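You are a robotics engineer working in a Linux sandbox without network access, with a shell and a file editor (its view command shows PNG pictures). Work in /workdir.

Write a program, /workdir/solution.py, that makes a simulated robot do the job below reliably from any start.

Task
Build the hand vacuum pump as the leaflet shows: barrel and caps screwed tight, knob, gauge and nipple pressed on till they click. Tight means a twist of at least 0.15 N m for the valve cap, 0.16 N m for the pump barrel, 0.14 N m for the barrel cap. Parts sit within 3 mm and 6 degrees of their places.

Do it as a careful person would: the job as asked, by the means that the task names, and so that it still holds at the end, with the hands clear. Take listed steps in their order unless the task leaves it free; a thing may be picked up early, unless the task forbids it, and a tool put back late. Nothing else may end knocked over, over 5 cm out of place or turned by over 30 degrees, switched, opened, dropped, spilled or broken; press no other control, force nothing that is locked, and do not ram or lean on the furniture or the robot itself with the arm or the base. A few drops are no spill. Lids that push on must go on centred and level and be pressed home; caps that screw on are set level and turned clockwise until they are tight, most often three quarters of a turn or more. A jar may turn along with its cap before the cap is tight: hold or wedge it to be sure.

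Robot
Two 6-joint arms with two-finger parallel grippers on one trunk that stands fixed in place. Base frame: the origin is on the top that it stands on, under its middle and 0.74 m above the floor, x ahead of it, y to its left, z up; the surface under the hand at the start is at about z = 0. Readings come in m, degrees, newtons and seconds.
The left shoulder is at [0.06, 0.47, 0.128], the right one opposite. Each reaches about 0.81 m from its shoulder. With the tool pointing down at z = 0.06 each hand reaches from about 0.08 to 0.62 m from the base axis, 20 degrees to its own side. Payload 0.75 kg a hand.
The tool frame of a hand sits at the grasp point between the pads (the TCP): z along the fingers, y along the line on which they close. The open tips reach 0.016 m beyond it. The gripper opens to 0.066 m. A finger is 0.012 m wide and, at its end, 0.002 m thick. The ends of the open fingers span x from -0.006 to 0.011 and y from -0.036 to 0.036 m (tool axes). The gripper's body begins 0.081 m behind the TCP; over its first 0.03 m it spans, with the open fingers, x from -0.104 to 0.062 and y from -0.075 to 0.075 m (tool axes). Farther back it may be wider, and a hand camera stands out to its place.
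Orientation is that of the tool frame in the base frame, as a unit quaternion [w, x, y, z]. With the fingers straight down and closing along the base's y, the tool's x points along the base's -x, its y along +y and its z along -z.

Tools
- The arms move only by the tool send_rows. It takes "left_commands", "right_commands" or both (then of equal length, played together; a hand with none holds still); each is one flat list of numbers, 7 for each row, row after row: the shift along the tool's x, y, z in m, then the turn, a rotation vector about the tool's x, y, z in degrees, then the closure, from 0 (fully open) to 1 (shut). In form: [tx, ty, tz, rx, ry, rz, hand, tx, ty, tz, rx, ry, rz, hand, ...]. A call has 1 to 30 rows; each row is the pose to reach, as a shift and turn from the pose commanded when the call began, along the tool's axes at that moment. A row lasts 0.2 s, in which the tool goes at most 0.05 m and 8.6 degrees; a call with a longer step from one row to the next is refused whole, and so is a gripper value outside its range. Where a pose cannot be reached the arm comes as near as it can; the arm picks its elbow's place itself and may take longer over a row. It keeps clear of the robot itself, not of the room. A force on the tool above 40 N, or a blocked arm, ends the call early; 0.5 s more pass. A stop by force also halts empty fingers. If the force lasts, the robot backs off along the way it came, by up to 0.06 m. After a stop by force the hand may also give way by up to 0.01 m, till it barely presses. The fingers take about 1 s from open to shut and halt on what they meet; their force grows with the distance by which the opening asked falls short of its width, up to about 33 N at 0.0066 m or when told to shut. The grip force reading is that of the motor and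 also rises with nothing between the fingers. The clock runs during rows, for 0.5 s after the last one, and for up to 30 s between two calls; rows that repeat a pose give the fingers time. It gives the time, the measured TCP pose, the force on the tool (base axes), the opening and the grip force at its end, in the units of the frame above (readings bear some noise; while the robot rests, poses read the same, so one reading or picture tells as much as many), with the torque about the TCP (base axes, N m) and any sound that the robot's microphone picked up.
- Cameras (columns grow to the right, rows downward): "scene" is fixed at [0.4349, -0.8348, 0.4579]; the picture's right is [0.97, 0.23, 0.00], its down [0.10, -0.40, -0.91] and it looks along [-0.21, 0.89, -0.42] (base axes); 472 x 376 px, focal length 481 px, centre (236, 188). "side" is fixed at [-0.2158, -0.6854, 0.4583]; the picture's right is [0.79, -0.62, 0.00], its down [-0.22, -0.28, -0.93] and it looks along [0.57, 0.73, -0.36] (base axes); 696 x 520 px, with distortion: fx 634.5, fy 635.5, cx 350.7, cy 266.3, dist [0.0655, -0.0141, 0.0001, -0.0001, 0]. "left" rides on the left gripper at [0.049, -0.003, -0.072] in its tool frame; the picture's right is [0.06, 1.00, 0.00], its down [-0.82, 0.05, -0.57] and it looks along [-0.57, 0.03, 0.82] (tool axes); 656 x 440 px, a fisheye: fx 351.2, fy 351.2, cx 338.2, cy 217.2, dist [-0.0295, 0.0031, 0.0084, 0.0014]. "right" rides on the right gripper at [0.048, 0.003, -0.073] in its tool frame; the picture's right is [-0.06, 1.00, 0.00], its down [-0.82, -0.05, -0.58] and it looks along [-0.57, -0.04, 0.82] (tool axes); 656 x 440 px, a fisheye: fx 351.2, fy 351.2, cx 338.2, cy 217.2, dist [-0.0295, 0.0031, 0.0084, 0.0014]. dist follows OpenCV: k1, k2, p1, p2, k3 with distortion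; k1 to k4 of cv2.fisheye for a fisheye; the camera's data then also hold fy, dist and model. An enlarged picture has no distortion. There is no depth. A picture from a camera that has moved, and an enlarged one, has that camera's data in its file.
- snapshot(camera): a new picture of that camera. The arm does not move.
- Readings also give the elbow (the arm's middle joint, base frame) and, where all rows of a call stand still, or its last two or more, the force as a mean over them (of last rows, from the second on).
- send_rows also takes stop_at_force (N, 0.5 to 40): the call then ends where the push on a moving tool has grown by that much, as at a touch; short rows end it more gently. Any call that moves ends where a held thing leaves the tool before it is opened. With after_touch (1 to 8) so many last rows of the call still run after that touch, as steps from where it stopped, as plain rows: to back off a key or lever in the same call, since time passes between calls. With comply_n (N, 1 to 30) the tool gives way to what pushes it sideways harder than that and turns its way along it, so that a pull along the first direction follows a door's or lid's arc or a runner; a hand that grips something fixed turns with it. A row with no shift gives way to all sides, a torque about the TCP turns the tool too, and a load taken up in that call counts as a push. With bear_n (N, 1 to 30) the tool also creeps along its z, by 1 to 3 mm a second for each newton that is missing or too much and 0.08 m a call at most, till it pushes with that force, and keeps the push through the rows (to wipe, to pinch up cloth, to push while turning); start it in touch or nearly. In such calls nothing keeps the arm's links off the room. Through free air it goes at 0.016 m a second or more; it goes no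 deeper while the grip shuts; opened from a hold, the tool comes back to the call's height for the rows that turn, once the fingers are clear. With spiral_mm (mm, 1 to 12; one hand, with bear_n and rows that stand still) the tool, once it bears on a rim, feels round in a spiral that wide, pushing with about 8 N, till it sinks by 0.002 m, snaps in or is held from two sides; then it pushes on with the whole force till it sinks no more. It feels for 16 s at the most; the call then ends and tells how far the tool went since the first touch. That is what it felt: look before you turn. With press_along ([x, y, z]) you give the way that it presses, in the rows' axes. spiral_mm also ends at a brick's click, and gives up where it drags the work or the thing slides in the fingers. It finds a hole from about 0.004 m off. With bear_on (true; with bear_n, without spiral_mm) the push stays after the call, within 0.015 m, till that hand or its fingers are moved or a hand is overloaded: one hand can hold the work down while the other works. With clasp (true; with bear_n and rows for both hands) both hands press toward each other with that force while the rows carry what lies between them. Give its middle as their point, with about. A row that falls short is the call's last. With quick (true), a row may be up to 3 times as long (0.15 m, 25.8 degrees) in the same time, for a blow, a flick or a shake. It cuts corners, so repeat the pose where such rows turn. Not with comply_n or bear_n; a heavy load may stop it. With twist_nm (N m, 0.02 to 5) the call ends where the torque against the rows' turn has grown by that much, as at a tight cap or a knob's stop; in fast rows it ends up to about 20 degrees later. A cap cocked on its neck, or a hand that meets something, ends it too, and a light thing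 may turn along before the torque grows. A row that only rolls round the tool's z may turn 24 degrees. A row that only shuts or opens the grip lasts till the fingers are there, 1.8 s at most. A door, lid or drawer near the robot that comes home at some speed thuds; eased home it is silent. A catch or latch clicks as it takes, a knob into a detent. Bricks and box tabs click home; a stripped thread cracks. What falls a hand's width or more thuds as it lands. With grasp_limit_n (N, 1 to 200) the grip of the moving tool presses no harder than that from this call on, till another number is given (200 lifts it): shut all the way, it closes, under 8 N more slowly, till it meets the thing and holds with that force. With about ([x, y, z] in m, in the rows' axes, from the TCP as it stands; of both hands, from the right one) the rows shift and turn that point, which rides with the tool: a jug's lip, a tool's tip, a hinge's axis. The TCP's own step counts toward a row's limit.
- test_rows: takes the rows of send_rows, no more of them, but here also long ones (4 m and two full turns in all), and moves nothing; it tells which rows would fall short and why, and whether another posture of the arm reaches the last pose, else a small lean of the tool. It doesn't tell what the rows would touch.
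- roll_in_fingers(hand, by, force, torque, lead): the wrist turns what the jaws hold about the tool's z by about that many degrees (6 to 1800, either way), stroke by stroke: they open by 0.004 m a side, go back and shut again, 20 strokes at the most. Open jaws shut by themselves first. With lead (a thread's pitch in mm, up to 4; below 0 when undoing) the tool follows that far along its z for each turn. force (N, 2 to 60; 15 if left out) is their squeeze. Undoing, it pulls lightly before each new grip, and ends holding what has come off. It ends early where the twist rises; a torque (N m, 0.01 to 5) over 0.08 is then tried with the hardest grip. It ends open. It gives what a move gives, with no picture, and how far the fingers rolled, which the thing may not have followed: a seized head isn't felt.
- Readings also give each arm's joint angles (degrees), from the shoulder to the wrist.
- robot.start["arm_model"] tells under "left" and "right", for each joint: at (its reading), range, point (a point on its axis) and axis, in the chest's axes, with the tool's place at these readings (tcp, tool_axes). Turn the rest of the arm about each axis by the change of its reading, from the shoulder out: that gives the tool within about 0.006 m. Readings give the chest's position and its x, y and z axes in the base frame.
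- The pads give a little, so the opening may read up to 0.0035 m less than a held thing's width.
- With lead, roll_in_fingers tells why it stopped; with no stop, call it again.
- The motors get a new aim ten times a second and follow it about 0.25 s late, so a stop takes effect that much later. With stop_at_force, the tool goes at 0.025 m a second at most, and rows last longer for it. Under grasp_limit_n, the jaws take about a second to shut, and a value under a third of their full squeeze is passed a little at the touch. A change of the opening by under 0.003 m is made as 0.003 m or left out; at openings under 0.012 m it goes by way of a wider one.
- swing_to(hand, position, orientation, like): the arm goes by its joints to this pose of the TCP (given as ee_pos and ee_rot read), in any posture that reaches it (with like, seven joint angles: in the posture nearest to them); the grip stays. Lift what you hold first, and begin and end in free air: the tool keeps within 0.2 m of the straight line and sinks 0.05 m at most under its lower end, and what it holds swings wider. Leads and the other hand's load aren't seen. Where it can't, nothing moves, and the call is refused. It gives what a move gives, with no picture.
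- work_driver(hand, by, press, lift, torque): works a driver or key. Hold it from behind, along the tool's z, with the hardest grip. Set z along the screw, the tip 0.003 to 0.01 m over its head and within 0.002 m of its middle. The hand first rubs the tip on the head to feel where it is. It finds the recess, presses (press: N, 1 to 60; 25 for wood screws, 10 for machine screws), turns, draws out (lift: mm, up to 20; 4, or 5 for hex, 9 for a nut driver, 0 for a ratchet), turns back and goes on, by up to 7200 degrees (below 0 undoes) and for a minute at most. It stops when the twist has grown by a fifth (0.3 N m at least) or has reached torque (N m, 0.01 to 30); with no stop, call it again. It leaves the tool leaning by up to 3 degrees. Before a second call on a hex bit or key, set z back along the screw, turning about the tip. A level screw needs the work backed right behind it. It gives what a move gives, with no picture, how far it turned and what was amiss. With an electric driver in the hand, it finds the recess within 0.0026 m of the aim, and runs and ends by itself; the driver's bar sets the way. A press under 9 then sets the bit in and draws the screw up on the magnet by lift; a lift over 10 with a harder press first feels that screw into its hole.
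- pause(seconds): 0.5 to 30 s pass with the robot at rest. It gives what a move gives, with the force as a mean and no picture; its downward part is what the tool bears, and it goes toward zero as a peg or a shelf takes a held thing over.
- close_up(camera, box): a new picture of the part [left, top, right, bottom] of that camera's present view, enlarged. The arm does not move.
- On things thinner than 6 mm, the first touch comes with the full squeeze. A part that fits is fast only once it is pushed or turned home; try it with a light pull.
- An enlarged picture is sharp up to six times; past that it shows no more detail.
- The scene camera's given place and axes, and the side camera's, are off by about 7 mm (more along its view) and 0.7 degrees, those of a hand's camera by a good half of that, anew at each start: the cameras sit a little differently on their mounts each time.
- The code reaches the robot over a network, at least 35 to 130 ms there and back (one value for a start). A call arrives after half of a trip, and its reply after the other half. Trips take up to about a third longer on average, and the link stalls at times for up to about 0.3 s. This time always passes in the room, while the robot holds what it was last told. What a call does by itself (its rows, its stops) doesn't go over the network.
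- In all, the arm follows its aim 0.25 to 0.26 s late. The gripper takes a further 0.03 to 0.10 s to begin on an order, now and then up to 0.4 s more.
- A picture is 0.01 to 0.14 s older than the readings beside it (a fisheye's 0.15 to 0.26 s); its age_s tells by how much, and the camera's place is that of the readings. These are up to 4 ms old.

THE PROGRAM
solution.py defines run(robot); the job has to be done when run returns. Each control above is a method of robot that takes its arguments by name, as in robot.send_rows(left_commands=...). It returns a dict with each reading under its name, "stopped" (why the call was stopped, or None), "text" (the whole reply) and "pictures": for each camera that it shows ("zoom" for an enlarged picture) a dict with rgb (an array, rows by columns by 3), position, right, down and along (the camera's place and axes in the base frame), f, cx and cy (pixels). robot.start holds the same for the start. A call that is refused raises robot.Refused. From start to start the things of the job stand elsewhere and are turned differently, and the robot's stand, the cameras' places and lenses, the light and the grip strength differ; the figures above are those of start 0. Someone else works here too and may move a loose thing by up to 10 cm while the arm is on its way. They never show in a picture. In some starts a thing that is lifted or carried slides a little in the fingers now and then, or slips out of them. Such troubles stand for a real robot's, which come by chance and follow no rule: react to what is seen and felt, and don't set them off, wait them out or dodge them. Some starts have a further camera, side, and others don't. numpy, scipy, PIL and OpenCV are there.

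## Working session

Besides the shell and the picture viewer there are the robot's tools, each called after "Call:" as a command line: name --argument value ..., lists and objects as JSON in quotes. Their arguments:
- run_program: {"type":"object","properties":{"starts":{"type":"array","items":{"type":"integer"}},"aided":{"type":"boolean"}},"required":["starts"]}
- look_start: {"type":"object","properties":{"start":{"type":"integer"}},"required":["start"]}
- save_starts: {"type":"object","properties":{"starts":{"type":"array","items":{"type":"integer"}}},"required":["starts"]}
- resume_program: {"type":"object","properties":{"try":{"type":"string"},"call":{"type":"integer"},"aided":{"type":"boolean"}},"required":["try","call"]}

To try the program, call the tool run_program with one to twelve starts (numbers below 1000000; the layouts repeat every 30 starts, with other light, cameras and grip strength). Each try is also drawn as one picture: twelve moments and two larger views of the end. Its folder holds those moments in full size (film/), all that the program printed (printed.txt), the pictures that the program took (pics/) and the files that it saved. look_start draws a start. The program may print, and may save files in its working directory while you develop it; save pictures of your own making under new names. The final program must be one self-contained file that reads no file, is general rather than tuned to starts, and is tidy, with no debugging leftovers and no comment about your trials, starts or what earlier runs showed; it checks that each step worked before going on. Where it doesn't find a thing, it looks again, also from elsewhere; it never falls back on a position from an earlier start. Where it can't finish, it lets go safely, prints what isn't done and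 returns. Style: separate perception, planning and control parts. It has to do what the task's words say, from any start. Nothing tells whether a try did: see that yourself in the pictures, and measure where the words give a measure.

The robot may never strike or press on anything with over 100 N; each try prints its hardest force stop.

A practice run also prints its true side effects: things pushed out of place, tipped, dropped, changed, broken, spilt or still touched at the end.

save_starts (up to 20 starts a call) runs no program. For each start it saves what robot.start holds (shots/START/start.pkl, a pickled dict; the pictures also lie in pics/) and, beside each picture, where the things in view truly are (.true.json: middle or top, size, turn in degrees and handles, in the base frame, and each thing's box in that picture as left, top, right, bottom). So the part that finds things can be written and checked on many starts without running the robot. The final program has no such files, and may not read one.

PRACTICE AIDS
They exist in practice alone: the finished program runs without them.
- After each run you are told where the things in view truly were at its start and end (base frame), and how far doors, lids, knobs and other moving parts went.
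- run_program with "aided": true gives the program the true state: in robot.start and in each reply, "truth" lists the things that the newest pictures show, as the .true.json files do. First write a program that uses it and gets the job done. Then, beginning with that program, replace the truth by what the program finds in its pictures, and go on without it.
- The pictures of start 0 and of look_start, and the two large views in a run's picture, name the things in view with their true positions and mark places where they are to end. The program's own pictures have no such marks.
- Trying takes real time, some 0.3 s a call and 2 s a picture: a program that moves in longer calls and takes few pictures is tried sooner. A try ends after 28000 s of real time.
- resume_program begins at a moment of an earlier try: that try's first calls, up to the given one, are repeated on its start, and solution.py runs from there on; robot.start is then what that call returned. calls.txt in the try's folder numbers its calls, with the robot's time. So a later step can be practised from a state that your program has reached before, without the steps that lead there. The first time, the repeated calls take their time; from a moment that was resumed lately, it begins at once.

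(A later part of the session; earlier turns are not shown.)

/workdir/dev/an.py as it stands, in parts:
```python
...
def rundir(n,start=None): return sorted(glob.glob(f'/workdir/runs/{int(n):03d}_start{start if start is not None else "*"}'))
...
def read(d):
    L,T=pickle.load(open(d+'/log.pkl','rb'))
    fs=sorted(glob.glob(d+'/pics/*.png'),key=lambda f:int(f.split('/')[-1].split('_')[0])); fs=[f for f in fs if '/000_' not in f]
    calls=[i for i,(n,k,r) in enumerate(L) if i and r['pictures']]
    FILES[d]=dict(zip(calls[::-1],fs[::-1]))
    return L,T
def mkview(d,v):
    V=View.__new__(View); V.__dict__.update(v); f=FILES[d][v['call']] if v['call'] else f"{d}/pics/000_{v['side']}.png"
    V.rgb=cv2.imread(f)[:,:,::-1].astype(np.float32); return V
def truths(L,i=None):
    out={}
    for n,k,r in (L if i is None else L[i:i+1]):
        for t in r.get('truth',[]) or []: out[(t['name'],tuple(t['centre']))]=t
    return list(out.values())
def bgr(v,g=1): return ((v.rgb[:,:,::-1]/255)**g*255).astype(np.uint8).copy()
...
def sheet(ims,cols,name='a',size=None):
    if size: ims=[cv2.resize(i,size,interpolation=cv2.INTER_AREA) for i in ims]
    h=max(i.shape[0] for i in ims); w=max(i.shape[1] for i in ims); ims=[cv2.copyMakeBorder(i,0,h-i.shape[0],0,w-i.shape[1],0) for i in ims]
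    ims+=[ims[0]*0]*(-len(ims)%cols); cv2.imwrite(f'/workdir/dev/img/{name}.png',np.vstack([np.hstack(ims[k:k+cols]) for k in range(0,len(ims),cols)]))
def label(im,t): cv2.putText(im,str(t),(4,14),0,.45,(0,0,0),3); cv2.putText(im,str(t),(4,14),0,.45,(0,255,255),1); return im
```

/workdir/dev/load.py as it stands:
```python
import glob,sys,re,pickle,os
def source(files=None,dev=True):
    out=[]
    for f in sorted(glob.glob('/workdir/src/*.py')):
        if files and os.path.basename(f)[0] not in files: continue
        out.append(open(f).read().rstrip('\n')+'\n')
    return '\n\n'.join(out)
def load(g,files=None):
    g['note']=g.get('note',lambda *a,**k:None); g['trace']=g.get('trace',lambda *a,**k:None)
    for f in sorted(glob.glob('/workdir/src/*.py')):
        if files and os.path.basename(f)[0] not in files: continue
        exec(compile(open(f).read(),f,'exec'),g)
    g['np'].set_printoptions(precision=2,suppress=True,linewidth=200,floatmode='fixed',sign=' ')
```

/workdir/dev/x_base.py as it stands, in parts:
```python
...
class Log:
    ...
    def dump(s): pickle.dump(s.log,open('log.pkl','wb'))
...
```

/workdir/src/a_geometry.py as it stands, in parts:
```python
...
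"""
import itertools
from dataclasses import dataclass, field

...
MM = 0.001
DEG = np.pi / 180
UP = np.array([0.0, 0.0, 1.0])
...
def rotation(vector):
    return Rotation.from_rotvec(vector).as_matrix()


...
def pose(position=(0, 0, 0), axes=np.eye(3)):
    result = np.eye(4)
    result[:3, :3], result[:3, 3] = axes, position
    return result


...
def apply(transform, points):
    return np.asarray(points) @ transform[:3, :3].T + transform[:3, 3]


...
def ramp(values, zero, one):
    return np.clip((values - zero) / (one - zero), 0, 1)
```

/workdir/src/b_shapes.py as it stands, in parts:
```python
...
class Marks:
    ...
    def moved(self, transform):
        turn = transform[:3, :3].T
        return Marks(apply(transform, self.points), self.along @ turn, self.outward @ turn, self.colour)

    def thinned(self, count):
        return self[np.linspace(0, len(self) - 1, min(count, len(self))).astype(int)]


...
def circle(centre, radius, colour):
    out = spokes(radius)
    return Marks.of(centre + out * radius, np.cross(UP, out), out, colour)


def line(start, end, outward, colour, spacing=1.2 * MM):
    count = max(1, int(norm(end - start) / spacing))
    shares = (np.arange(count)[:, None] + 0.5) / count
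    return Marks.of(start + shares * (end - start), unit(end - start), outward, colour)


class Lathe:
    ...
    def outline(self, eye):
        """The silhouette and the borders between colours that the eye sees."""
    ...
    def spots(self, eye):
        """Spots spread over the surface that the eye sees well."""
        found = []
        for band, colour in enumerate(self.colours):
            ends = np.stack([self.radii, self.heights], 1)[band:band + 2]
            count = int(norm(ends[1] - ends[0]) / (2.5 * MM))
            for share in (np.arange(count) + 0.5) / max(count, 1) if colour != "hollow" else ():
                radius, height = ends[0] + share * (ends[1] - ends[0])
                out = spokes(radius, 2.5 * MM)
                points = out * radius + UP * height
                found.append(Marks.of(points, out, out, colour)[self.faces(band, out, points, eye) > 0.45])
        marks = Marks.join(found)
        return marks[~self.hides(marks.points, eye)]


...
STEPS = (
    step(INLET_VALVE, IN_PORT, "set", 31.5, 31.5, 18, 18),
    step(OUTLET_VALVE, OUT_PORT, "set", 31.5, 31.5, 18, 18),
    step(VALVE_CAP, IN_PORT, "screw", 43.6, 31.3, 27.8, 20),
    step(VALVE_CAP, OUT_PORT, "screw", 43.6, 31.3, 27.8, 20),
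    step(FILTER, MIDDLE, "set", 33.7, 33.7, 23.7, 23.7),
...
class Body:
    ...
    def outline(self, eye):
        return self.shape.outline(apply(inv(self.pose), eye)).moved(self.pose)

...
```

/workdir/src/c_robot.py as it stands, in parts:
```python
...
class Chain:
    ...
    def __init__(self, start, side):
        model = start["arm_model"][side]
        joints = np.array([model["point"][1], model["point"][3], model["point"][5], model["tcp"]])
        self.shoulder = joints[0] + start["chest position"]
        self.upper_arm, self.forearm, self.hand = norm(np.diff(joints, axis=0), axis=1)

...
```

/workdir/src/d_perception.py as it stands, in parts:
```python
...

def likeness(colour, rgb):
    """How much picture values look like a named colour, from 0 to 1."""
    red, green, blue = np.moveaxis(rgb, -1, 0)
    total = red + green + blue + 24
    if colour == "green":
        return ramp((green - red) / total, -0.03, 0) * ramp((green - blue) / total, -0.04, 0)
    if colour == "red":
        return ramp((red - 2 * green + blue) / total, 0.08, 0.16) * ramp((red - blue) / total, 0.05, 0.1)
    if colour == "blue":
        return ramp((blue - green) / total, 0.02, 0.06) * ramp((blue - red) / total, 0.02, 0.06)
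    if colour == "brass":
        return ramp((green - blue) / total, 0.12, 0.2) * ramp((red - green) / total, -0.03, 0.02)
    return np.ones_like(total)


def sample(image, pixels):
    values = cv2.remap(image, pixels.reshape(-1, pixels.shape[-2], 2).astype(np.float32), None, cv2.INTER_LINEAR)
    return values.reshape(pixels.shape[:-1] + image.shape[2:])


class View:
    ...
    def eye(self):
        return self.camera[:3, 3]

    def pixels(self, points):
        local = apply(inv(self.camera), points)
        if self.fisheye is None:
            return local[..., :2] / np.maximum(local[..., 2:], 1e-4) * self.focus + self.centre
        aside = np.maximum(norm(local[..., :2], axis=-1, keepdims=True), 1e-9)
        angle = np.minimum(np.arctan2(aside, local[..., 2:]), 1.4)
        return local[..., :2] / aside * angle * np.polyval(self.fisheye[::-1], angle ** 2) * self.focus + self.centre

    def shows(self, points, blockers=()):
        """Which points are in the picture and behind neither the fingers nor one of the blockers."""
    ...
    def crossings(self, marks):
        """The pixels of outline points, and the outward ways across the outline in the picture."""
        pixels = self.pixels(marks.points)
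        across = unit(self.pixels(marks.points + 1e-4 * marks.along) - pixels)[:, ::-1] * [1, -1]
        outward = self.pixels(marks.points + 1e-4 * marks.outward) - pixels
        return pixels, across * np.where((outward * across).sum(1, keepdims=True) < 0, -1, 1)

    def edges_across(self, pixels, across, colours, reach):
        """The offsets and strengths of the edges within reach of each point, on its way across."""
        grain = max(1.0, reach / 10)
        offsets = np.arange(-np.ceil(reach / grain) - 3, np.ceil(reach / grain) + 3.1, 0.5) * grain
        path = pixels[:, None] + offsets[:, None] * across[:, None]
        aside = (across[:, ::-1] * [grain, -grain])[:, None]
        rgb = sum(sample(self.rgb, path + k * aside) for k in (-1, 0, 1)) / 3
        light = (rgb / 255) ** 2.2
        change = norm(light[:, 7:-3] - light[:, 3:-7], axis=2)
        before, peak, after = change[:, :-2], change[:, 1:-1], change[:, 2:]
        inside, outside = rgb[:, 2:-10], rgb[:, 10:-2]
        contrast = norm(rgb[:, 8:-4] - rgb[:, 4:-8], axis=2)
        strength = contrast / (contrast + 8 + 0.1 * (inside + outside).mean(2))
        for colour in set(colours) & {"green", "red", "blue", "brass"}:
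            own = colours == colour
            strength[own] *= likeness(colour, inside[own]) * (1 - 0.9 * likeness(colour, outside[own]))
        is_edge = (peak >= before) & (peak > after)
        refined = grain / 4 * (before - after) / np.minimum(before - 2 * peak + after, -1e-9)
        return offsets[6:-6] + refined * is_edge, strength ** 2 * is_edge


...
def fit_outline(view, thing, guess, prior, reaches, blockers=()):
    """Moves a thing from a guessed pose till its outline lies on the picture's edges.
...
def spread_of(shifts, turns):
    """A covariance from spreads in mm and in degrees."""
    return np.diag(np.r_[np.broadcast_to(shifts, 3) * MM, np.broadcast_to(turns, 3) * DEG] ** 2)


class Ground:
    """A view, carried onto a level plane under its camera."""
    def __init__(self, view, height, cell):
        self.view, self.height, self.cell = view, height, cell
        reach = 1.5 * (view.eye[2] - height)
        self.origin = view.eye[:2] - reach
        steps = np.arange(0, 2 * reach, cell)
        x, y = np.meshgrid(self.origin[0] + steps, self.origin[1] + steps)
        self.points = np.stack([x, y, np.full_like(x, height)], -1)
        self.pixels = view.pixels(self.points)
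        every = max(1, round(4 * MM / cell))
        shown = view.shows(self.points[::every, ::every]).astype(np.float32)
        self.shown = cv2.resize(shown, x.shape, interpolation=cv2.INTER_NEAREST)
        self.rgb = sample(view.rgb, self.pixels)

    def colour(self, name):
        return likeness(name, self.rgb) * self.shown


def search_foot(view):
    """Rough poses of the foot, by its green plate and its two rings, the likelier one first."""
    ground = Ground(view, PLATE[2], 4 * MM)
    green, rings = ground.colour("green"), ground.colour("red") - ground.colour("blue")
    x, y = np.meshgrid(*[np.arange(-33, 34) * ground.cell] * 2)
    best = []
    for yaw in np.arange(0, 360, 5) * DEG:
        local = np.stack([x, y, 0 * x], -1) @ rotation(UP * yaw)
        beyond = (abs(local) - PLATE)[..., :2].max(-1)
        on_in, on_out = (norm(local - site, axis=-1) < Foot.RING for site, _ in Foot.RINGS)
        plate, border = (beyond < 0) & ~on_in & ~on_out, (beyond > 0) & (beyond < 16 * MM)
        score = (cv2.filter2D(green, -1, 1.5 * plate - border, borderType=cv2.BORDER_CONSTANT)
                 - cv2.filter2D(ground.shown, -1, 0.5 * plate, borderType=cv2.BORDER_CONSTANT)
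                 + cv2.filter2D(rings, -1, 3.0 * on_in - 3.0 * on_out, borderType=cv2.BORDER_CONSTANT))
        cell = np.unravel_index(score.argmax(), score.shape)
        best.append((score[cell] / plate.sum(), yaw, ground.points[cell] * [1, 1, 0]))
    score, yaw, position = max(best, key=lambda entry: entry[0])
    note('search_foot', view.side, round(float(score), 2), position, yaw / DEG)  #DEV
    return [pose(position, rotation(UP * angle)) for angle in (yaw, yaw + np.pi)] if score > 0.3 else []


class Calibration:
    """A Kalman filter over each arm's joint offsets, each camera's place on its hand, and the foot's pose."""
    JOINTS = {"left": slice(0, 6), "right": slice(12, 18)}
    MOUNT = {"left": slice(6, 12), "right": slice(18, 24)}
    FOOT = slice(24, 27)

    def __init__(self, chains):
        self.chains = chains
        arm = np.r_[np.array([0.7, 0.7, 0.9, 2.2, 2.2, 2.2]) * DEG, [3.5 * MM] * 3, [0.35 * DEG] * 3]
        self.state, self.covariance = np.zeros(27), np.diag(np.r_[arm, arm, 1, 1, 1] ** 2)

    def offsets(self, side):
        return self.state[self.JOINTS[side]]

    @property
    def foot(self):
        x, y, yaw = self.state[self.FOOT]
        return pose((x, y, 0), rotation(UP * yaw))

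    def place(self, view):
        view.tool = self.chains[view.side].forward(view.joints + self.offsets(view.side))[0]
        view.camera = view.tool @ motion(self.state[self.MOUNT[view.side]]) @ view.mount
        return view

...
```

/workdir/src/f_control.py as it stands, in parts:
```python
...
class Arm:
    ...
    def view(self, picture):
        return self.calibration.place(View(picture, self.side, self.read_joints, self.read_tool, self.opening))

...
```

View /workdir/runs/022_start49/film.png

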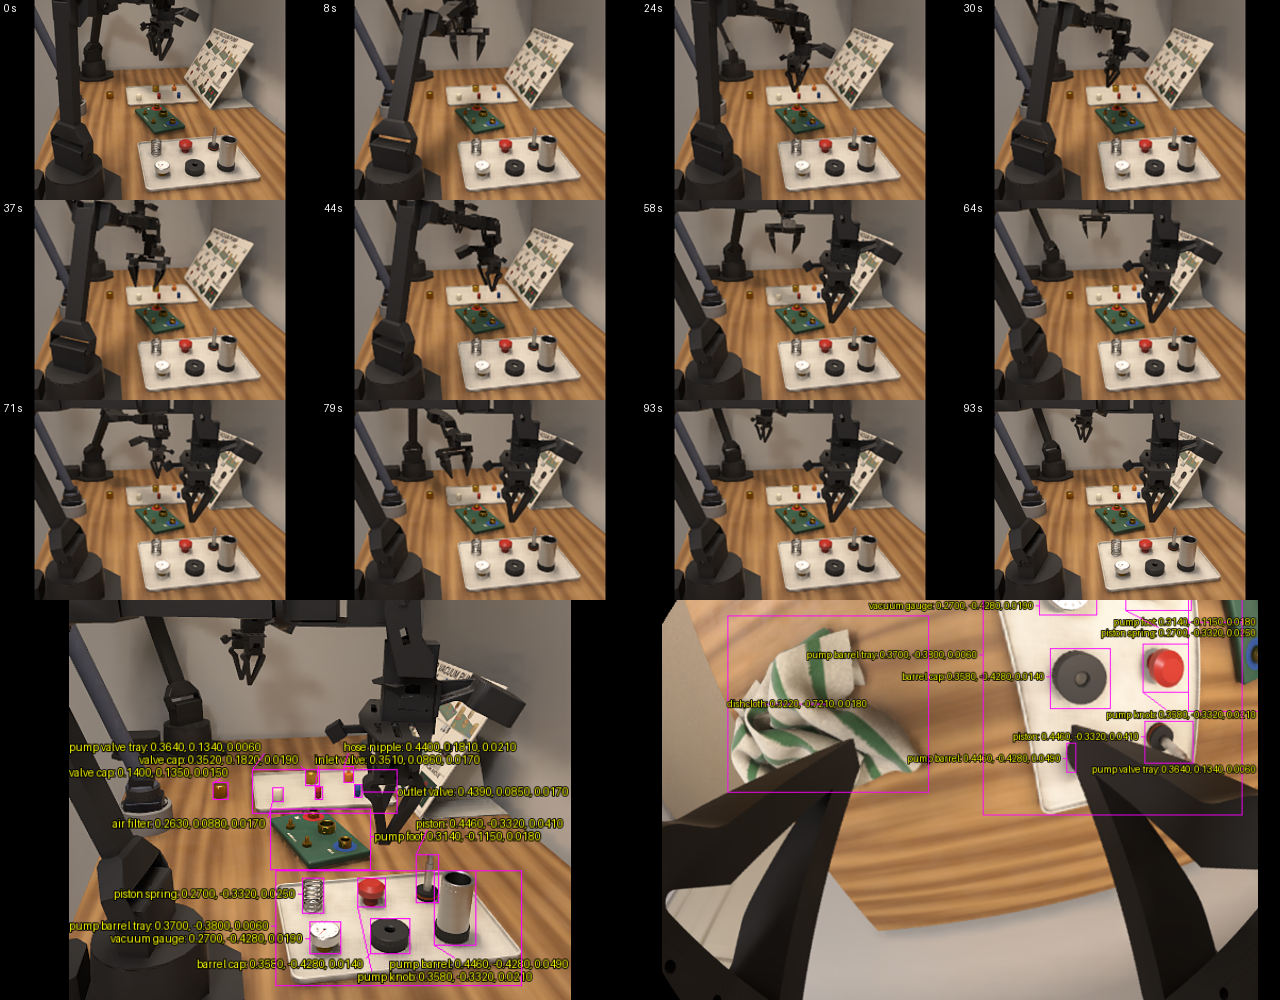

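```bash
cd /workdir/dev; cat > t3.py <<'E'
from an import *
ims=[]
for s in(49,52,46):
    d=rundir(22,s)[0]; L,T=read(d)
    vs=[k['view'] for kind,i,k in T if kind=='survey']
    v=mkview(d,vs[-1]); ims.append(bgr(v))
for s in(19,22,16):
    import os
    f=f'../shots/{s}/pics/000_side.png'
    ims.append(cv2.imread(f if os.path.exists(f) else f.replace('side','scene')))
sheet(ims,3,size=(520,370))
E
python3 t3.py
```

```text
(no output)
```

View /workdir/dev/img/a.png

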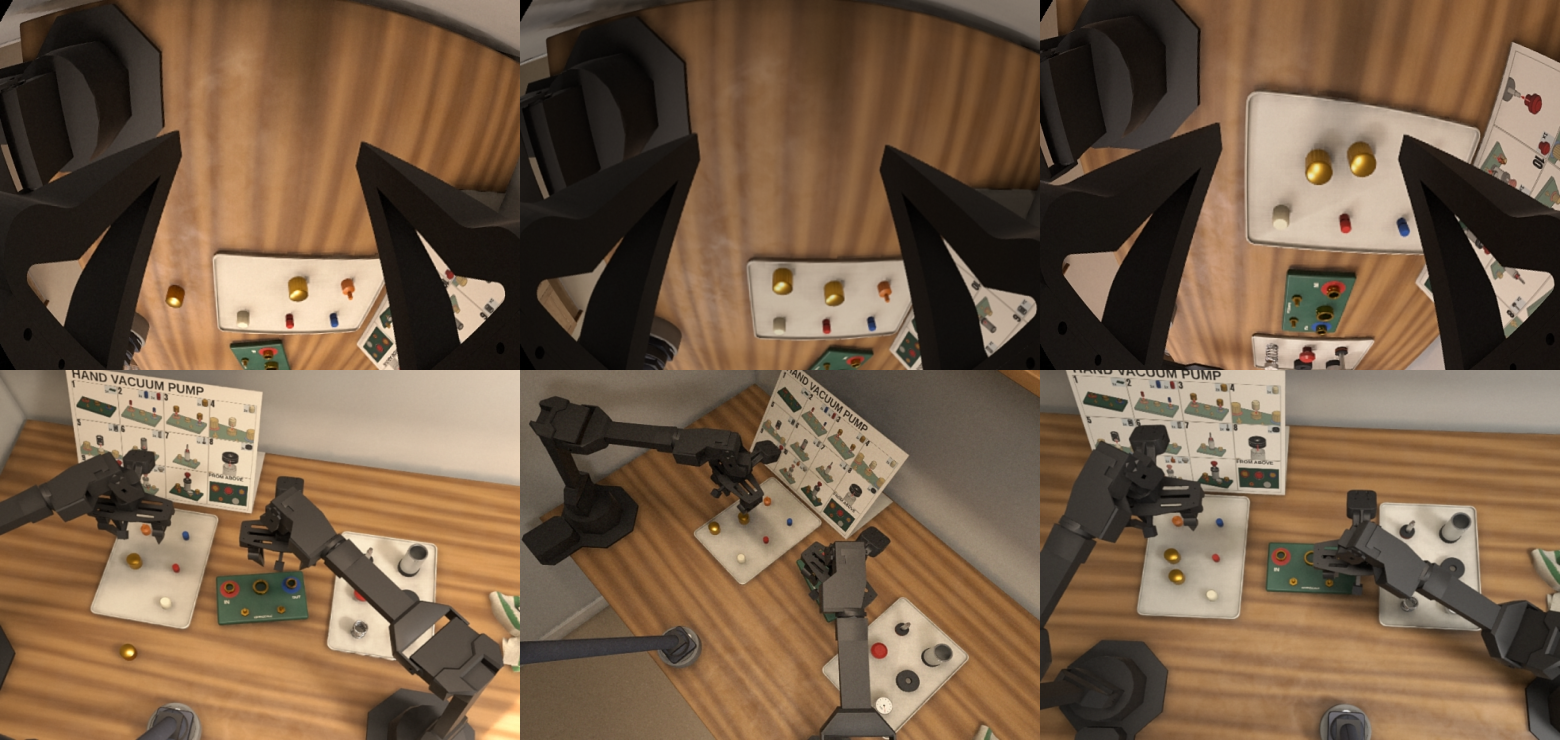

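```bash
cd /workdir/dev; cat > t3.py <<'E'
from an import *
import os,json
ims=[]
for s in(49,52,54):
    d=rundir(22,s)[0]; L,T=read(d)
    vs=[k['view'] for kind,i,k in T if kind=='survey']
    v=mkview(d,vs[-1]); x,y=np.meshgrid(np.arange(-.1,.9,.0025),np.arange(.8,0,-.0025)); P=np.stack([x,y,0*x],-1); im=sample(v.rgb,v.pixels(P))[:,:,::-1].astype(np.uint8).copy()
    for k in range(0,9): cv2.line(im,(0,int((.8-k/10)/.0025)),(400,int((.8-k/10)/.0025)),(255,255,0),1); cv2.putText(im,str(k/10),(0,int((.8-k/10)/.0025)),0,.4,(0,0,255))
    for k in range(0,9): cv2.line(im,(int((.1+k/10)/.0025),0),(int((.1+k/10)/.0025),320),(255,255,0),1)
    ims.append(im)
c=[]
for s in range(30):
    for cam in('side','scene'):
        f=f'../shots/{s}/pics/000_{cam}.json'
        if os.path.exists(f): j=json.load(open(f)); c.append((j['along'][2],j['along'][0],s,cam,j['position']))
c=sorted([x for x in c if x[1]>.3])[::-1][:6]; print(c)
ims+=[cv2.resize(cv2.imread(f'../shots/{s}/pics/000_{cam}.png'),(400,320),interpolation=cv2.INTER_AREA) for _,_,s,cam,_ in c]
sheet(ims,3)
E
python3 t3.py
```

```text
[(-0.3006, 0.6409, 25, 'side', [-0.3058, -0.615, 0.4097]), (-0.3607, 0.5743, 0, 'side', [-0.2158, -0.6854, 0.4583]), (-0.3798, 0.3005, 7, 'scene', [0.0234, -0.8926, 0.422]), (-0.3971, 0.4883, 15, 'side', [-1.1451, -2.2337, 1.2669]), (-0.4926, 0.6134, 13, 'side', [-1.0812, -1.3317, 1.2234]), (-0.7508, 0.6603, 1, 'scene', [-0.0764, -0.0022, 0.6598])]
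```

View /workdir/dev/img/a.png

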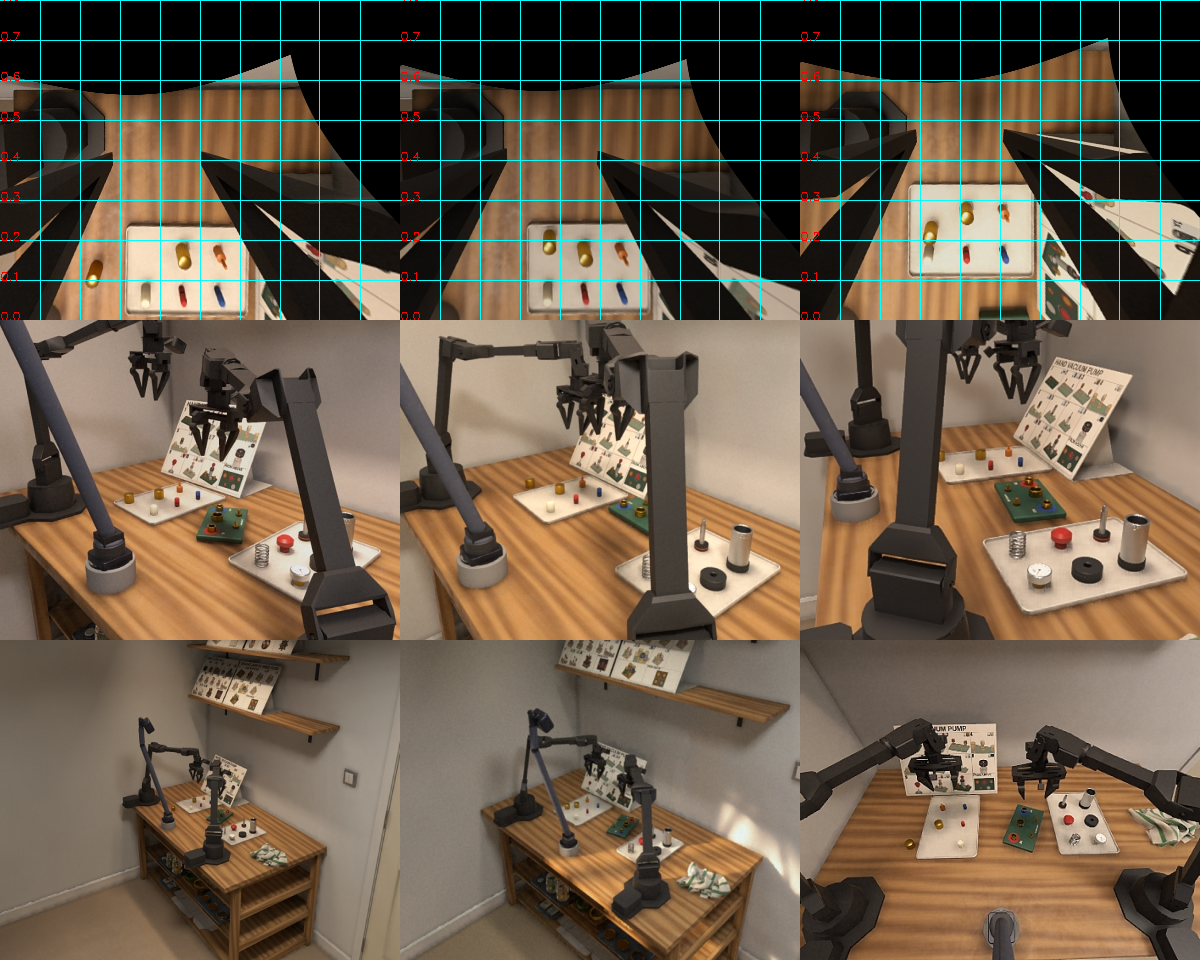

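```bash
cd /workdir/dev; cat > t4.py <<'E'
from an import *
PARTS={s.part.name:s.part for s in STEPS}
rec=[]
for d in rundir(22)+rundir(21):
    L,T=read(d); tr=truths(L); foot=[t for t in tr if t['name']=='pump foot'][0]
    st=[k for kind,i,k in T if kind=='calibration'][0]['state']
    for kind,i,k in T:
        if kind!='survey': continue
        v=mkview(d,k['view']); sh=np.array([.06,.47 if v.side=='left' else -.47,0])
        a=np.arctan2(st[25]-sh[1],st[24]-sh[0])-np.arctan2(foot['centre'][1]-sh[1],foot['centre'][0]-sh[0]); G=pose(sh)@pose(axes=rotation(UP*a))@pose(-sh)
        for t in tr:
            if t['name'] not in PARTS: continue
            p=PARTS[t['name']]; P=G@pose([*t['centre'][:2],t['foot_top_z'][0]]); m=p.shape.outline(apply(inv(P),v.eye))
            if v.shows(apply(P,m.points)).mean()<.97 or norm(P[:2,3]-v.eye[:2])>1.0*v.eye[2]: continue
            f=fit_outline(v,p.shape,P,spread_of((6,6,2),.3),np.array([8,5,3,2,1])*MM)
            sp=p.shape.spots(apply(inv(f.pose),v.eye)); rgb=sample(v.rgb,v.pixels(apply(f.pose,sp.points))[None])[0]
            rec.append(dict(d=d,view=k['view'],name=p.name,pose=f.pose,support=f.support,err=(f.pose-P)[:3,3],colour=sp.colour,rgb=rgb))
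pickle.dump(rec,open('parts_rec.pkl','wb'))
for n in PARTS:
    r=[x for x in rec if x['name']==n]; e=np.array([x['err'] for x in r])/MM
    print(n,len(r),'support',np.percentile([x['support'] for x in r],[5,25,50]),'err',np.median(e,0),np.percentile(abs(e),90,axis=0))
    for c in set(r[0]['colour']):
        a=np.vstack([x['rgb'][x['colour']==c] for x in r]); tot=a.sum(1)+24
        print('    ',c,'bright',np.percentile(a.mean(1),[5,25,50,75,95]).round(),'r-g',np.percentile((a[:,0]-a[:,1])/tot,[5,25,50,75,95]),'g-b',np.percentile((a[:,1]-a[:,2])/tot,[5,25,50,75,95]))
ims=[]
for n in PARTS:
    r=[x for x in rec if x['name']==n]
    for x in r[::len(r)//13][:13]:
        v=mkview(x['d'],x['view']); sh=PARTS[n].shape; c=v.pixels(apply(x['pose'],UP*sh.height/2)); s=int(max(sh.height,2*sh.radius)*351/norm(x['pose'][:3,3]-v.eye)*1.5)
        ims.append(cv2.resize(cv2.getRectSubPix(bgr(v),(s,s),tuple(map(float,c))),(90,90),interpolation=cv2.INTER_CUBIC))
sheet(ims,13)
E
time python3 t4.py
```

```text
Traceback (most recent call last):
  File "/workdir/dev/t4.py", line 16, in <module>
    sp=p.shape.spots(apply(inv(f.pose),v.eye)); rgb=sample(v.rgb,v.pixels(apply(f.pose,sp.points))[None])[0]
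                                                    ~~~~~~^^^^^^^^^^^^^^^^^^^^^^^^^^^^^^^^^^^^^^^^^^^^^^^
  File "/workdir/src/d_perception.py", line 21, in sample
    values = cv2.remap(image, pixels.reshape(-1, pixels.shape[-2], 2).astype(np.float32), None, cv2.INTER_LINEAR)
                              ~~~~~~~~~~~~~~^^^^^^^^^^^^^^^^^^^^^^^^^
ValueError: cannot reshape array of size 0 into shape (0,2)

real	0m1.169s
user	0m0.964s
sys	0m0.142s
```

View /workdir/dev/img/a.png

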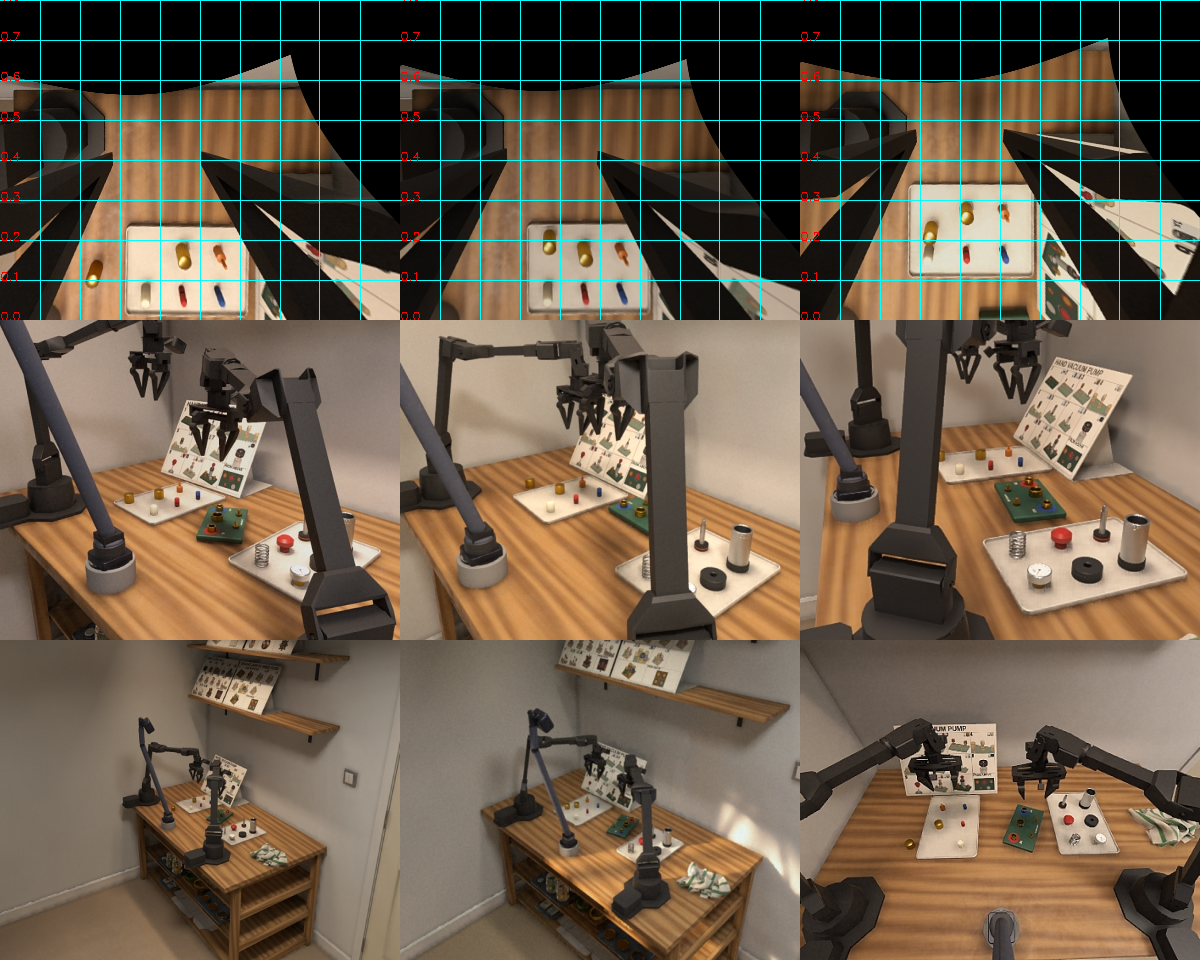

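```bash
cd /workdir/dev; sed -i 's|count = int(norm(ends\[1\] - ends\[0\]) / (2.5 \* MM))|count = round(norm(ends[1] - ends[0]) / (2.5 * MM))|' ../src/b_shapes.py; time python3 t4.py
```

```text
inlet valve 48 support [ 0.59  0.67  0.71] err [ 0.01 -0.03  1.14] [ 4.20  2.84  1.69]
     red bright [  50.00   76.00  101.00  115.00  142.00] r-g [ 0.21  0.32  0.37  0.40  0.44] g-b [ 0.03  0.04  0.04  0.05  0.07]
     black bright [ 33.00  41.00  50.00  60.00  72.00] r-g [ 0.27  0.32  0.36  0.38  0.40] g-b [ 0.04  0.05  0.06  0.07  0.08]
outlet valve 26 support [ 0.44  0.53  0.57] err [ 0.88 -1.08  0.84] [ 4.43  3.44  1.24]
     blue bright [  57.00   84.00  100.00  120.00  144.00] r-g [-0.09 -0.08 -0.06 -0.03  0.03] g-b [-0.20 -0.17 -0.16 -0.11 -0.03]
     black bright [ 41.00  54.00  60.00  70.00  77.00] r-g [-0.04 -0.03 -0.01  0.01  0.03] g-b [-0.14 -0.12 -0.10 -0.08 -0.06]
valve cap 58 support [ 0.52  0.61  0.71] err [ 0.47 -0.80 -0.96] [ 5.01  2.76  1.94]
     brass bright [  58.00   77.00   97.00  137.00  214.00] r-g [ 0.01  0.11  0.15  0.17  0.19] g-b [ 0.10  0.20  0.24  0.25  0.26]
air filter 45 support [ 0.51  0.64  0.69] err [ 0.24  0.10  0.32] [ 4.58  3.37  1.25]
     cream bright [ 102.00  152.00  202.00  227.00  251.00] r-g [-0.00  0.01  0.03  0.05  0.07] g-b [ 0.01  0.05  0.06  0.07  0.09]
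piston spring 45 support [ 0.73  0.78  0.79] err [ 0.43  0.92 -1.93] [ 4.85  4.18  3.34]
     coil bright [  88.00  120.00  149.00  180.00  223.00] r-g [ 0.01  0.03  0.04  0.05  0.06] g-b [ 0.02  0.03  0.04  0.04  0.05]
pump barrel 14 support [ 0.79  0.82  0.83] err [ 2.97  0.71 -1.94] [ 9.14  6.33  3.15]
     steel bright [ 104.00  131.00  150.00  182.00  206.00] r-g [ 0.01  0.03  0.04  0.05  0.08] g-b [ 0.02  0.03  0.04  0.04  0.07]
     black bright [  29.00   51.00   68.00   84.00  122.00] r-g [ 0.03  0.05  0.06  0.07  0.08] g-b [ 0.03  0.04  0.05  0.05  0.07]
piston 19 support [ 0.76  0.78  0.80] err [ 1.28  1.50 -0.71] [ 5.75  5.83  1.64]
     steel bright [  83.00  121.00  141.00  165.00  193.00] r-g [ 0.02  0.04  0.05  0.06  0.08] g-b [ 0.03  0.04  0.04  0.05  0.07]
     orange bright [  51.00   67.00   76.00   92.00  106.00] r-g [ 0.18  0.20  0.21  0.22  0.24] g-b [ 0.07  0.08  0.08  0.09  0.10]
     black bright [  44.00   60.00   69.00   76.00  115.00] r-g [ 0.02  0.04  0.05  0.06  0.17] g-b [ 0.02  0.03  0.04  0.05  0.07]
barrel cap 28 support [ 0.82  0.86  0.87] err [ 0.40 -0.63  4.82] [ 6.84  3.41  6.39]
     black bright [  51.00   64.00   76.00   89.00  113.00] r-g [ 0.02  0.03  0.04  0.05  0.06] g-b [ 0.02  0.03  0.03  0.04  0.05]
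pump knob 45 support [ 0.75  0.80  0.85] err [ 0.83  0.79 -1.58] [ 5.51  5.22  3.07]
     red bright [  67.00   90.00  105.00  123.00  146.00] r-g [ 0.20  0.32  0.38  0.42  0.45] g-b [ 0.03  0.04  0.04  0.05  0.05]
hose nipple 17 support [ 0.78  0.82  0.83] err [ 2.32 -1.62 -1.79] [ 6.52  2.99  2.01]
     orange bright [  76.00  103.00  125.00  145.00  172.00] r-g [ 0.12  0.18  0.23  0.25  0.27] g-b [ 0.10  0.13  0.16  0.17  0.19]
vacuum gauge 30 support [ 0.48  0.58  0.64] err [ 0.60  0.35  1.08] [ 7.13  2.80  3.42]
     steel bright [ 140.00  159.00  187.00  213.00  248.00] r-g [ 0.00  0.01  0.03  0.04  0.05] g-b [ 0.01  0.02  0.03  0.04  0.05]
     white bright [ 164.00  221.00  240.00  254.00  255.00] r-g [-0.01 -0.00  0.00  0.01  0.03] g-b [-0.00  0.00  0.01  0.02  0.03]
real	0m20.666s
user	0m19.610s
sys	0m0.756s
```

View /workdir/dev/img/a.png

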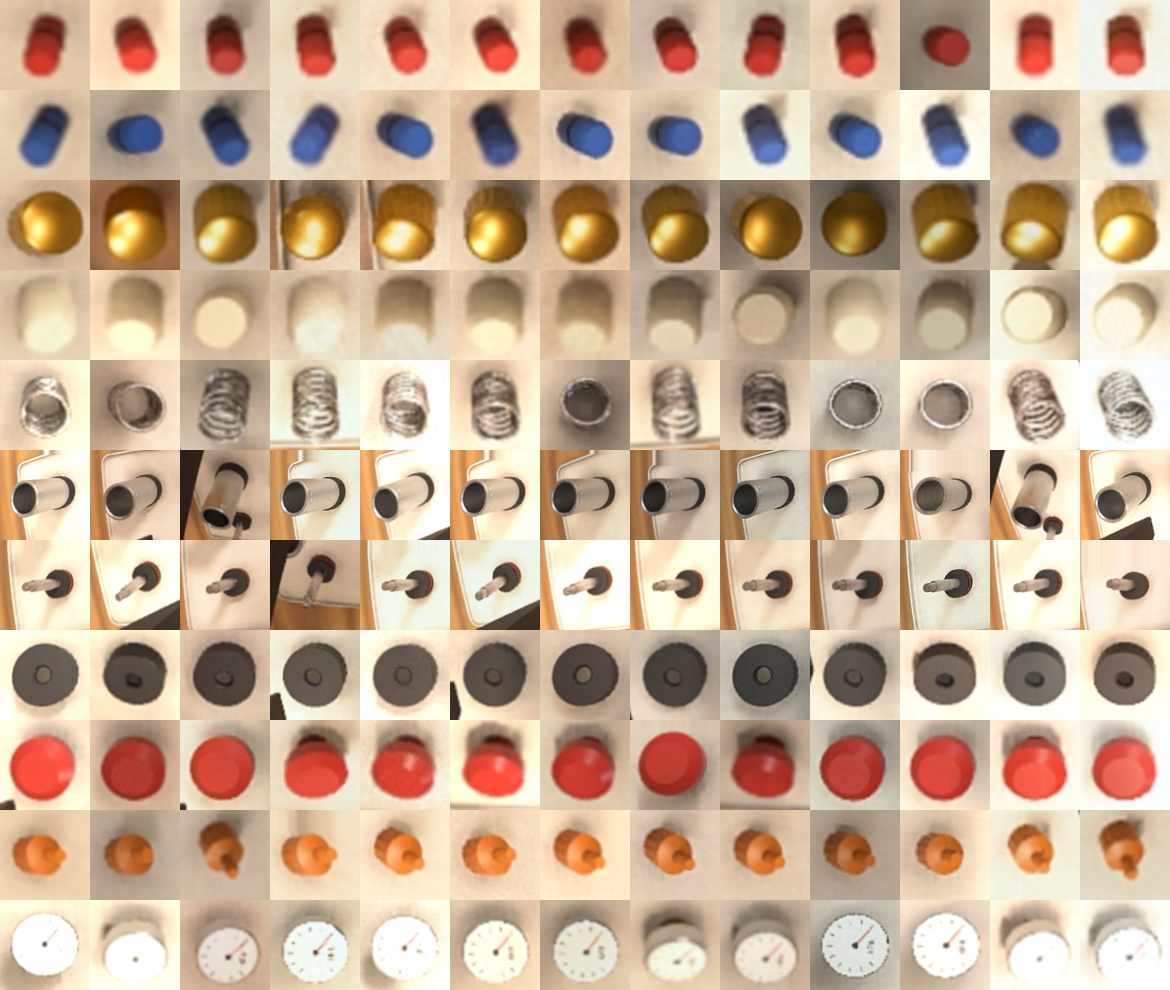

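```bash
cd /workdir; python3 - <<'E'
s=open('src/d_perception.py').read()
a=s.index("def likeness"); b=s.index("def sample")
s=s[:a]+'''# Ranges of tint (green to purple), warmth (blue to orange) and brightness.
COLOURS = {
    "green": ((-1, -0.06), (-0.2, 0.13), (0, 255)),
    "red": ((0.15, 1), (0.1, 1), (0, 255)),
    "blue": ((-0.04, 1), (-1, -0.07), (0, 255)),
    "brass": ((-0.25, -0.03), (0.27, 1), (0, 255)),
    "orange": ((0.03, 0.15), (0.33, 1), (0, 255)),
    "cream": ((-0.07, -0.01), (0, 0.18), (90, 255)),
    "steel": ((-0.03, 0.03), (-0.04, 0.15), (70, 255)),
    "coil": ((-0.03, 0.03), (-0.04, 0.15), (40, 210)),
    "white": ((-0.03, 0.02), (-0.05, 0.1), (160, 255)),
    "black": ((-0.04, 0.04), (-0.05, 0.15), (0, 105)),
}
VIVID = {"green", "red", "blue", "brass"}


def likeness(colour, rgb):
    """How much picture values look like a named colour, from 0 to 1."""
    red, green, blue = np.moveaxis(rgb, -1, 0)
    total = red + green + blue
    traits = (red - 2 * green + blue) / (total + 24), (red - blue) / (total + 24), total / 3
    result = 1
    for trait, (least, most), fade in zip(traits, COLOURS[colour], (0.05, 0.07, 40)):
        result = result * ramp(np.minimum(trait - least, most - trait), -fade, 0)
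    return result


'''+s[b:]
s=s.replace('set(colours) & {"green", "red", "blue", "brass"}','VIVID.intersection(colours)')
a=s.index("    def colour(self, name):"); b=s.index("def search_foot")
s=s[:a]+'''    def colour(self, name):
        if name not in self.colours:
            self.colours[name] = likeness(name, self.rgb) * self.shown
        return self.colours[name]

    @functools.cached_property
    def grain(self):
        """The edges' doubled directions in the picture, of length 1 where they are clear, and what is shown."""
        light = np.log(cv2.GaussianBlur(self.view.rgb, (0, 0), 0.7) + 20)
        dx, dy = cv2.Sobel(light, -1, 1, 0) / 8, cv2.Sobel(light, -1, 0, 1) / 8
        xx, xy, yy = (cv2.GaussianBlur(product.sum(2), (0, 0), 0.8) for product in (dx * dx, dx * dy, dy * dy))
        doubled = sample(np.stack([xx - yy, 2 * xy], -1) / (xx + yy + 0.03 ** 2)[..., None], self.pixels)
        return np.dstack([doubled, np.ones_like(self.shown)]) * self.shown[..., None]

    def cells(self, points, shifts):
        """The cells behind points, for each of some level shifts of theirs."""
        eye = self.view.eye
        scale = ((eye[2] - self.height) / (eye[2] - points[:, 2]))[:, None, None]
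        return ((points[:, None, :2] - eye[:2] + shifts) * scale + eye[:2] - self.origin) / self.cell

    def scores(self, shape, place, shifts):
        """How well the picture shows a round body at each of some level shifts from a place."""
        eye = apply(inv(place), self.view.eye)
        outline, spots = appearance(shape, round(np.arccos(eye[2] / norm(eye)) / (4 * DEG)))
        facing = place @ pose(axes=rotation(UP * np.arctan2(eye[1], eye[0])))
        outline, spots = outline.moved(facing), spots.moved(facing)
        x, y = self.view.crossings(outline)[1].T
        grain = sample(self.grain, self.cells(outline.points, shifts))
        shown = grain[..., 2].mean(0)
        edges = ((x * x - y * y) @ grain[..., 0] + 2 * x * y @ grain[..., 1]) / len(outline)
        cells = self.cells(spots.points, shifts)
        colours = sum(sample(self.colour(name), cells[spots.colour == name]).sum(0)
                      for name in set(spots.colour)) / len(spots)
        return edges * np.minimum(1, colours / (shown + 1e-6) / 0.8) / np.maximum(shown, 0.85) * (shown > 0.7)


@functools.cache
def appearance(shape, slant):
    """A few outline points and spots of a body seen from afar, at a slant given in steps of 4 degrees."""
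    eye = 0.28 * np.array([np.sin(slant * 4 * DEG), 0, np.cos(slant * 4 * DEG)])
    return shape.outline(eye).thinned(56), shape.spots(eye).thinned(24)


def search_body(ground, shape, stances, tile=48 * MM):
    """The best places for a round body on the ground, in any of the stances, as scores and poses."""
    steps = np.arange(-tile / 2, tile / 2, 1.5 * MM)
    shifts = np.stack(np.meshgrid(steps, steps), -1).reshape(-1, 2)
    every = round(tile / ground.cell)
    worthwhile = cv2.blur(ground.shown, (every, every))[::every, ::every] > 0.1
    found = []
    for middle in ground.points[::every, ::every][worthwhile]:
        if not on_worktop(middle, tile / 2) or norm(middle[:2] - ground.view.eye[:2]) > 1.15 * ground.view.eye[2]:
            continue
        for stance in stances:
            scores = ground.scores(shape, pose(middle) @ stance, shifts)
            found.append((scores.max(), pose(middle + [*shifts[scores.argmax()], 0]) @ stance))
    return sorted(found, key=lambda entry: -entry[0])


def on_worktop(point, margin=0.0):
    return 0.05 - margin < point[0] < 0.56 + margin and abs(point[1]) < 0.58 + margin


'''+s[b:]
s=s.replace("        self.rgb = sample(view.rgb, self.pixels)\n","        self.rgb, self.colours = sample(view.rgb, self.pixels), {}\n")
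open('src/d_perception.py','w').write(s)
s=open('src/a_geometry.py').read()
s=s.replace("import itertools\n","import functools\nimport itertools\n")
open('src/a_geometry.py','w').write(s)
E
cd dev; cat > t5.py <<'E'
from an import *
import time
PARTS={s.part.name:s.part for s in STEPS}
out=[]
half=int(sys.argv[1])
for d in (rundir(22)+rundir(21))[half::2]:
    L,T=read(d); tr=truths(L)
    for kind,i,k in T:
        if kind!='survey': continue
        v=mkview(d,k['view']); t0=time.time(); g=Ground(v,3*MM,MM)
        for n,p in PARTS.items():
            for sc,P in search_body(g,p.shape,[np.eye(4)])[:8]:
                near=min(tr,key=lambda t:norm(P[:2,3]-t['centre'][:2])+(1 if 'tray' in t['name'] else 0)); dist=norm(P[:2,3]-near['centre'][:2])
                out.append(dict(d=d,view=k['view'],name=n,score=sc,pose=P,near=near['name'],at=tuple(near['centre']),dist=dist))
    print(d,time.time()-t0,flush=True)
pickle.dump(out,open(f'scan{half}.pkl','wb'))
E
cat > t6.py <<'E'
from an import *
import collections
R=pickle.load(open('scan0.pkl','rb'))+pickle.load(open('scan1.pkl','rb'))
for n in dict.fromkeys(r['name'] for r in R):
    best=collections.defaultdict(float); false={}
    for r in R:
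        if r['name']!=n: continue
        if r['near']==n and r['dist']<.02: best[r['d'],r['at']]=max(best[r['d'],r['at']],r['score'])
        elif not(r['near']==n and r['dist']<.05):
            k=(r['d'],r['near'] if r['dist']<(.1 if 'foot' in r['near'] else .03) else 'none'); false[k]=max(false.get(k,0),r['score'])
    f=collections.defaultdict(list)
    for (d,k),s in false.items(): f[k].append(s)
    print('%-14s'%n,len(best),np.percentile(list(best.values()),[0,20,50,100]),'false',[(k[-9:],round(float(max(s)),2)) for k,s in sorted(f.items(),key=lambda x:-max(x[1]))[:5]])
E
export OMP_NUM_THREADS=1 OPENBLAS_NUM_THREADS=1; (python3 t5.py 0 & python3 t5.py 1; wait) | tail -3; python3 t6.py
```

```text
/workdir/runs/022_start56 2.2973599433898926
/workdir/runs/022_start58 2.3419973850250244
/workdir/runs/021_start40 2.3225250244140625
inlet valve    13 [ 0.86  0.90  0.91  0.93] false [('none', 0.67), ('pump knob', 0.52), ('pump foot', 0.33), ('se nipple', 0.23), ('piston', 0.15)]
outlet valve   13 [ 0.82  0.83  0.84  0.89] false [('pump foot', 0.37), ('none', 0.24), ('uum gauge', 0.07), ('piston', 0.04), ('let valve', 0.03)]
valve cap      26 [ 0.76  0.87  0.93  0.97] false [('pump foot', 0.53), ('none', 0.28)]
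air filter     13 [ 0.59  0.65  0.73  0.78] false [('pump foot', 0.86), ('on spring', 0.74), ('piston', 0.65), ('none', 0.6), ('uum gauge', 0.54)]
piston spring  13 [ 0.76  0.79  0.81  0.85] false [('none', 0.56), ('ir filter', 0.54), ('piston', 0.54), ('dishcloth', 0.52), ('arrel cap', 0.51)]
pump barrel    13 [ 0.72  0.82  0.86  0.89] false [('arrel cap', 0.65), ('none', 0.49), ('uum gauge', 0.47), ('valve cap', 0.4), ('pump knob', 0.37)]
piston         13 [ 0.80  0.82  0.85  0.88] false [('on spring', 0.49), ('arrel cap', 0.44), ('mp barrel', 0.43), ('ir filter', 0.41), ('none', 0.4)]
barrel cap     13 [ 0.93  0.94  0.94  0.97] false [('none', 0.72), ('mp barrel', 0.44), ('on spring', 0.34), ('valve cap', 0.28), ('piston', 0.21)]
pump knob      13 [ 0.95  0.96  0.97  0.98] false [('pump foot', 0.87), ('none', 0.22), ('let valve', 0.13), ('piston', 0.06), ('arrel cap', 0.05)]
hose nipple    13 [ 0.72  0.73  0.75  0.81] false [('valve cap', 0.27), ('none', 0.23), ('pump foot', 0.17), ('piston', 0.07), ('let valve', 0.04)]
vacuum gauge   13 [ 0.43  0.61  0.78  0.83] false [('mp barrel', 0.71), ('none', 0.5), ('on spring', 0.49), ('p leaflet', 0.42), ('dishcloth', 0.41)]
```

```bash
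cd /workdir/dev; cat > t7.py <<'E'
from an import *
PARTS={s.part.name:s.part for s in STEPS}
R=pickle.load(open('scan0.pkl','rb'))+pickle.load(open('scan1.pkl','rb'))
for d in set(r['d'] for r in R): read(d)
def crop(x):
    v=mkview(x['d'],x['view']); sh=PARTS[x['name']].shape; c=v.pixels(apply(x['pose'],UP*sh.height/2)); s=int(max(sh.height,2*sh.radius)*351/norm(x['pose'][:3,3]-v.eye)*2.4)
    im=cv2.resize(cv2.getRectSubPix(bgr(v),(s,s),tuple(map(float,c))),(130,130),interpolation=cv2.INTER_CUBIC)
    for p in v.pixels(apply(x['pose'],sh.outline(apply(inv(x['pose']),v.eye)).thinned(30).points)): cv2.circle(im,tuple(((p-c)*130/s+65).astype(int).tolist()),1,(0,255,0),-1)
    return label(im,'%s %.2f'%(x['name'][-7:],x['score']))
ims=[]
for n in('inlet valve','air filter','barrel cap','vacuum gauge','piston spring'):
    ims+=[crop(x) for x in sorted([r for r in R if r['name']==n and r['dist']>.05 and 'foot' not in r['near']],key=lambda r:-r['score'])[:4]]
    best={}
    for r in sorted(R,key=lambda r:r['score']):
        if r['name']==n and r['near']==n and r['dist']<.02: best[r['d']]=r
    ims+=[crop(x) for x in sorted(best.values(),key=lambda r:r['score'])[:4]]
sheet(ims,8)
E
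python3 t7.py && echo ok
```

```text
ok
```

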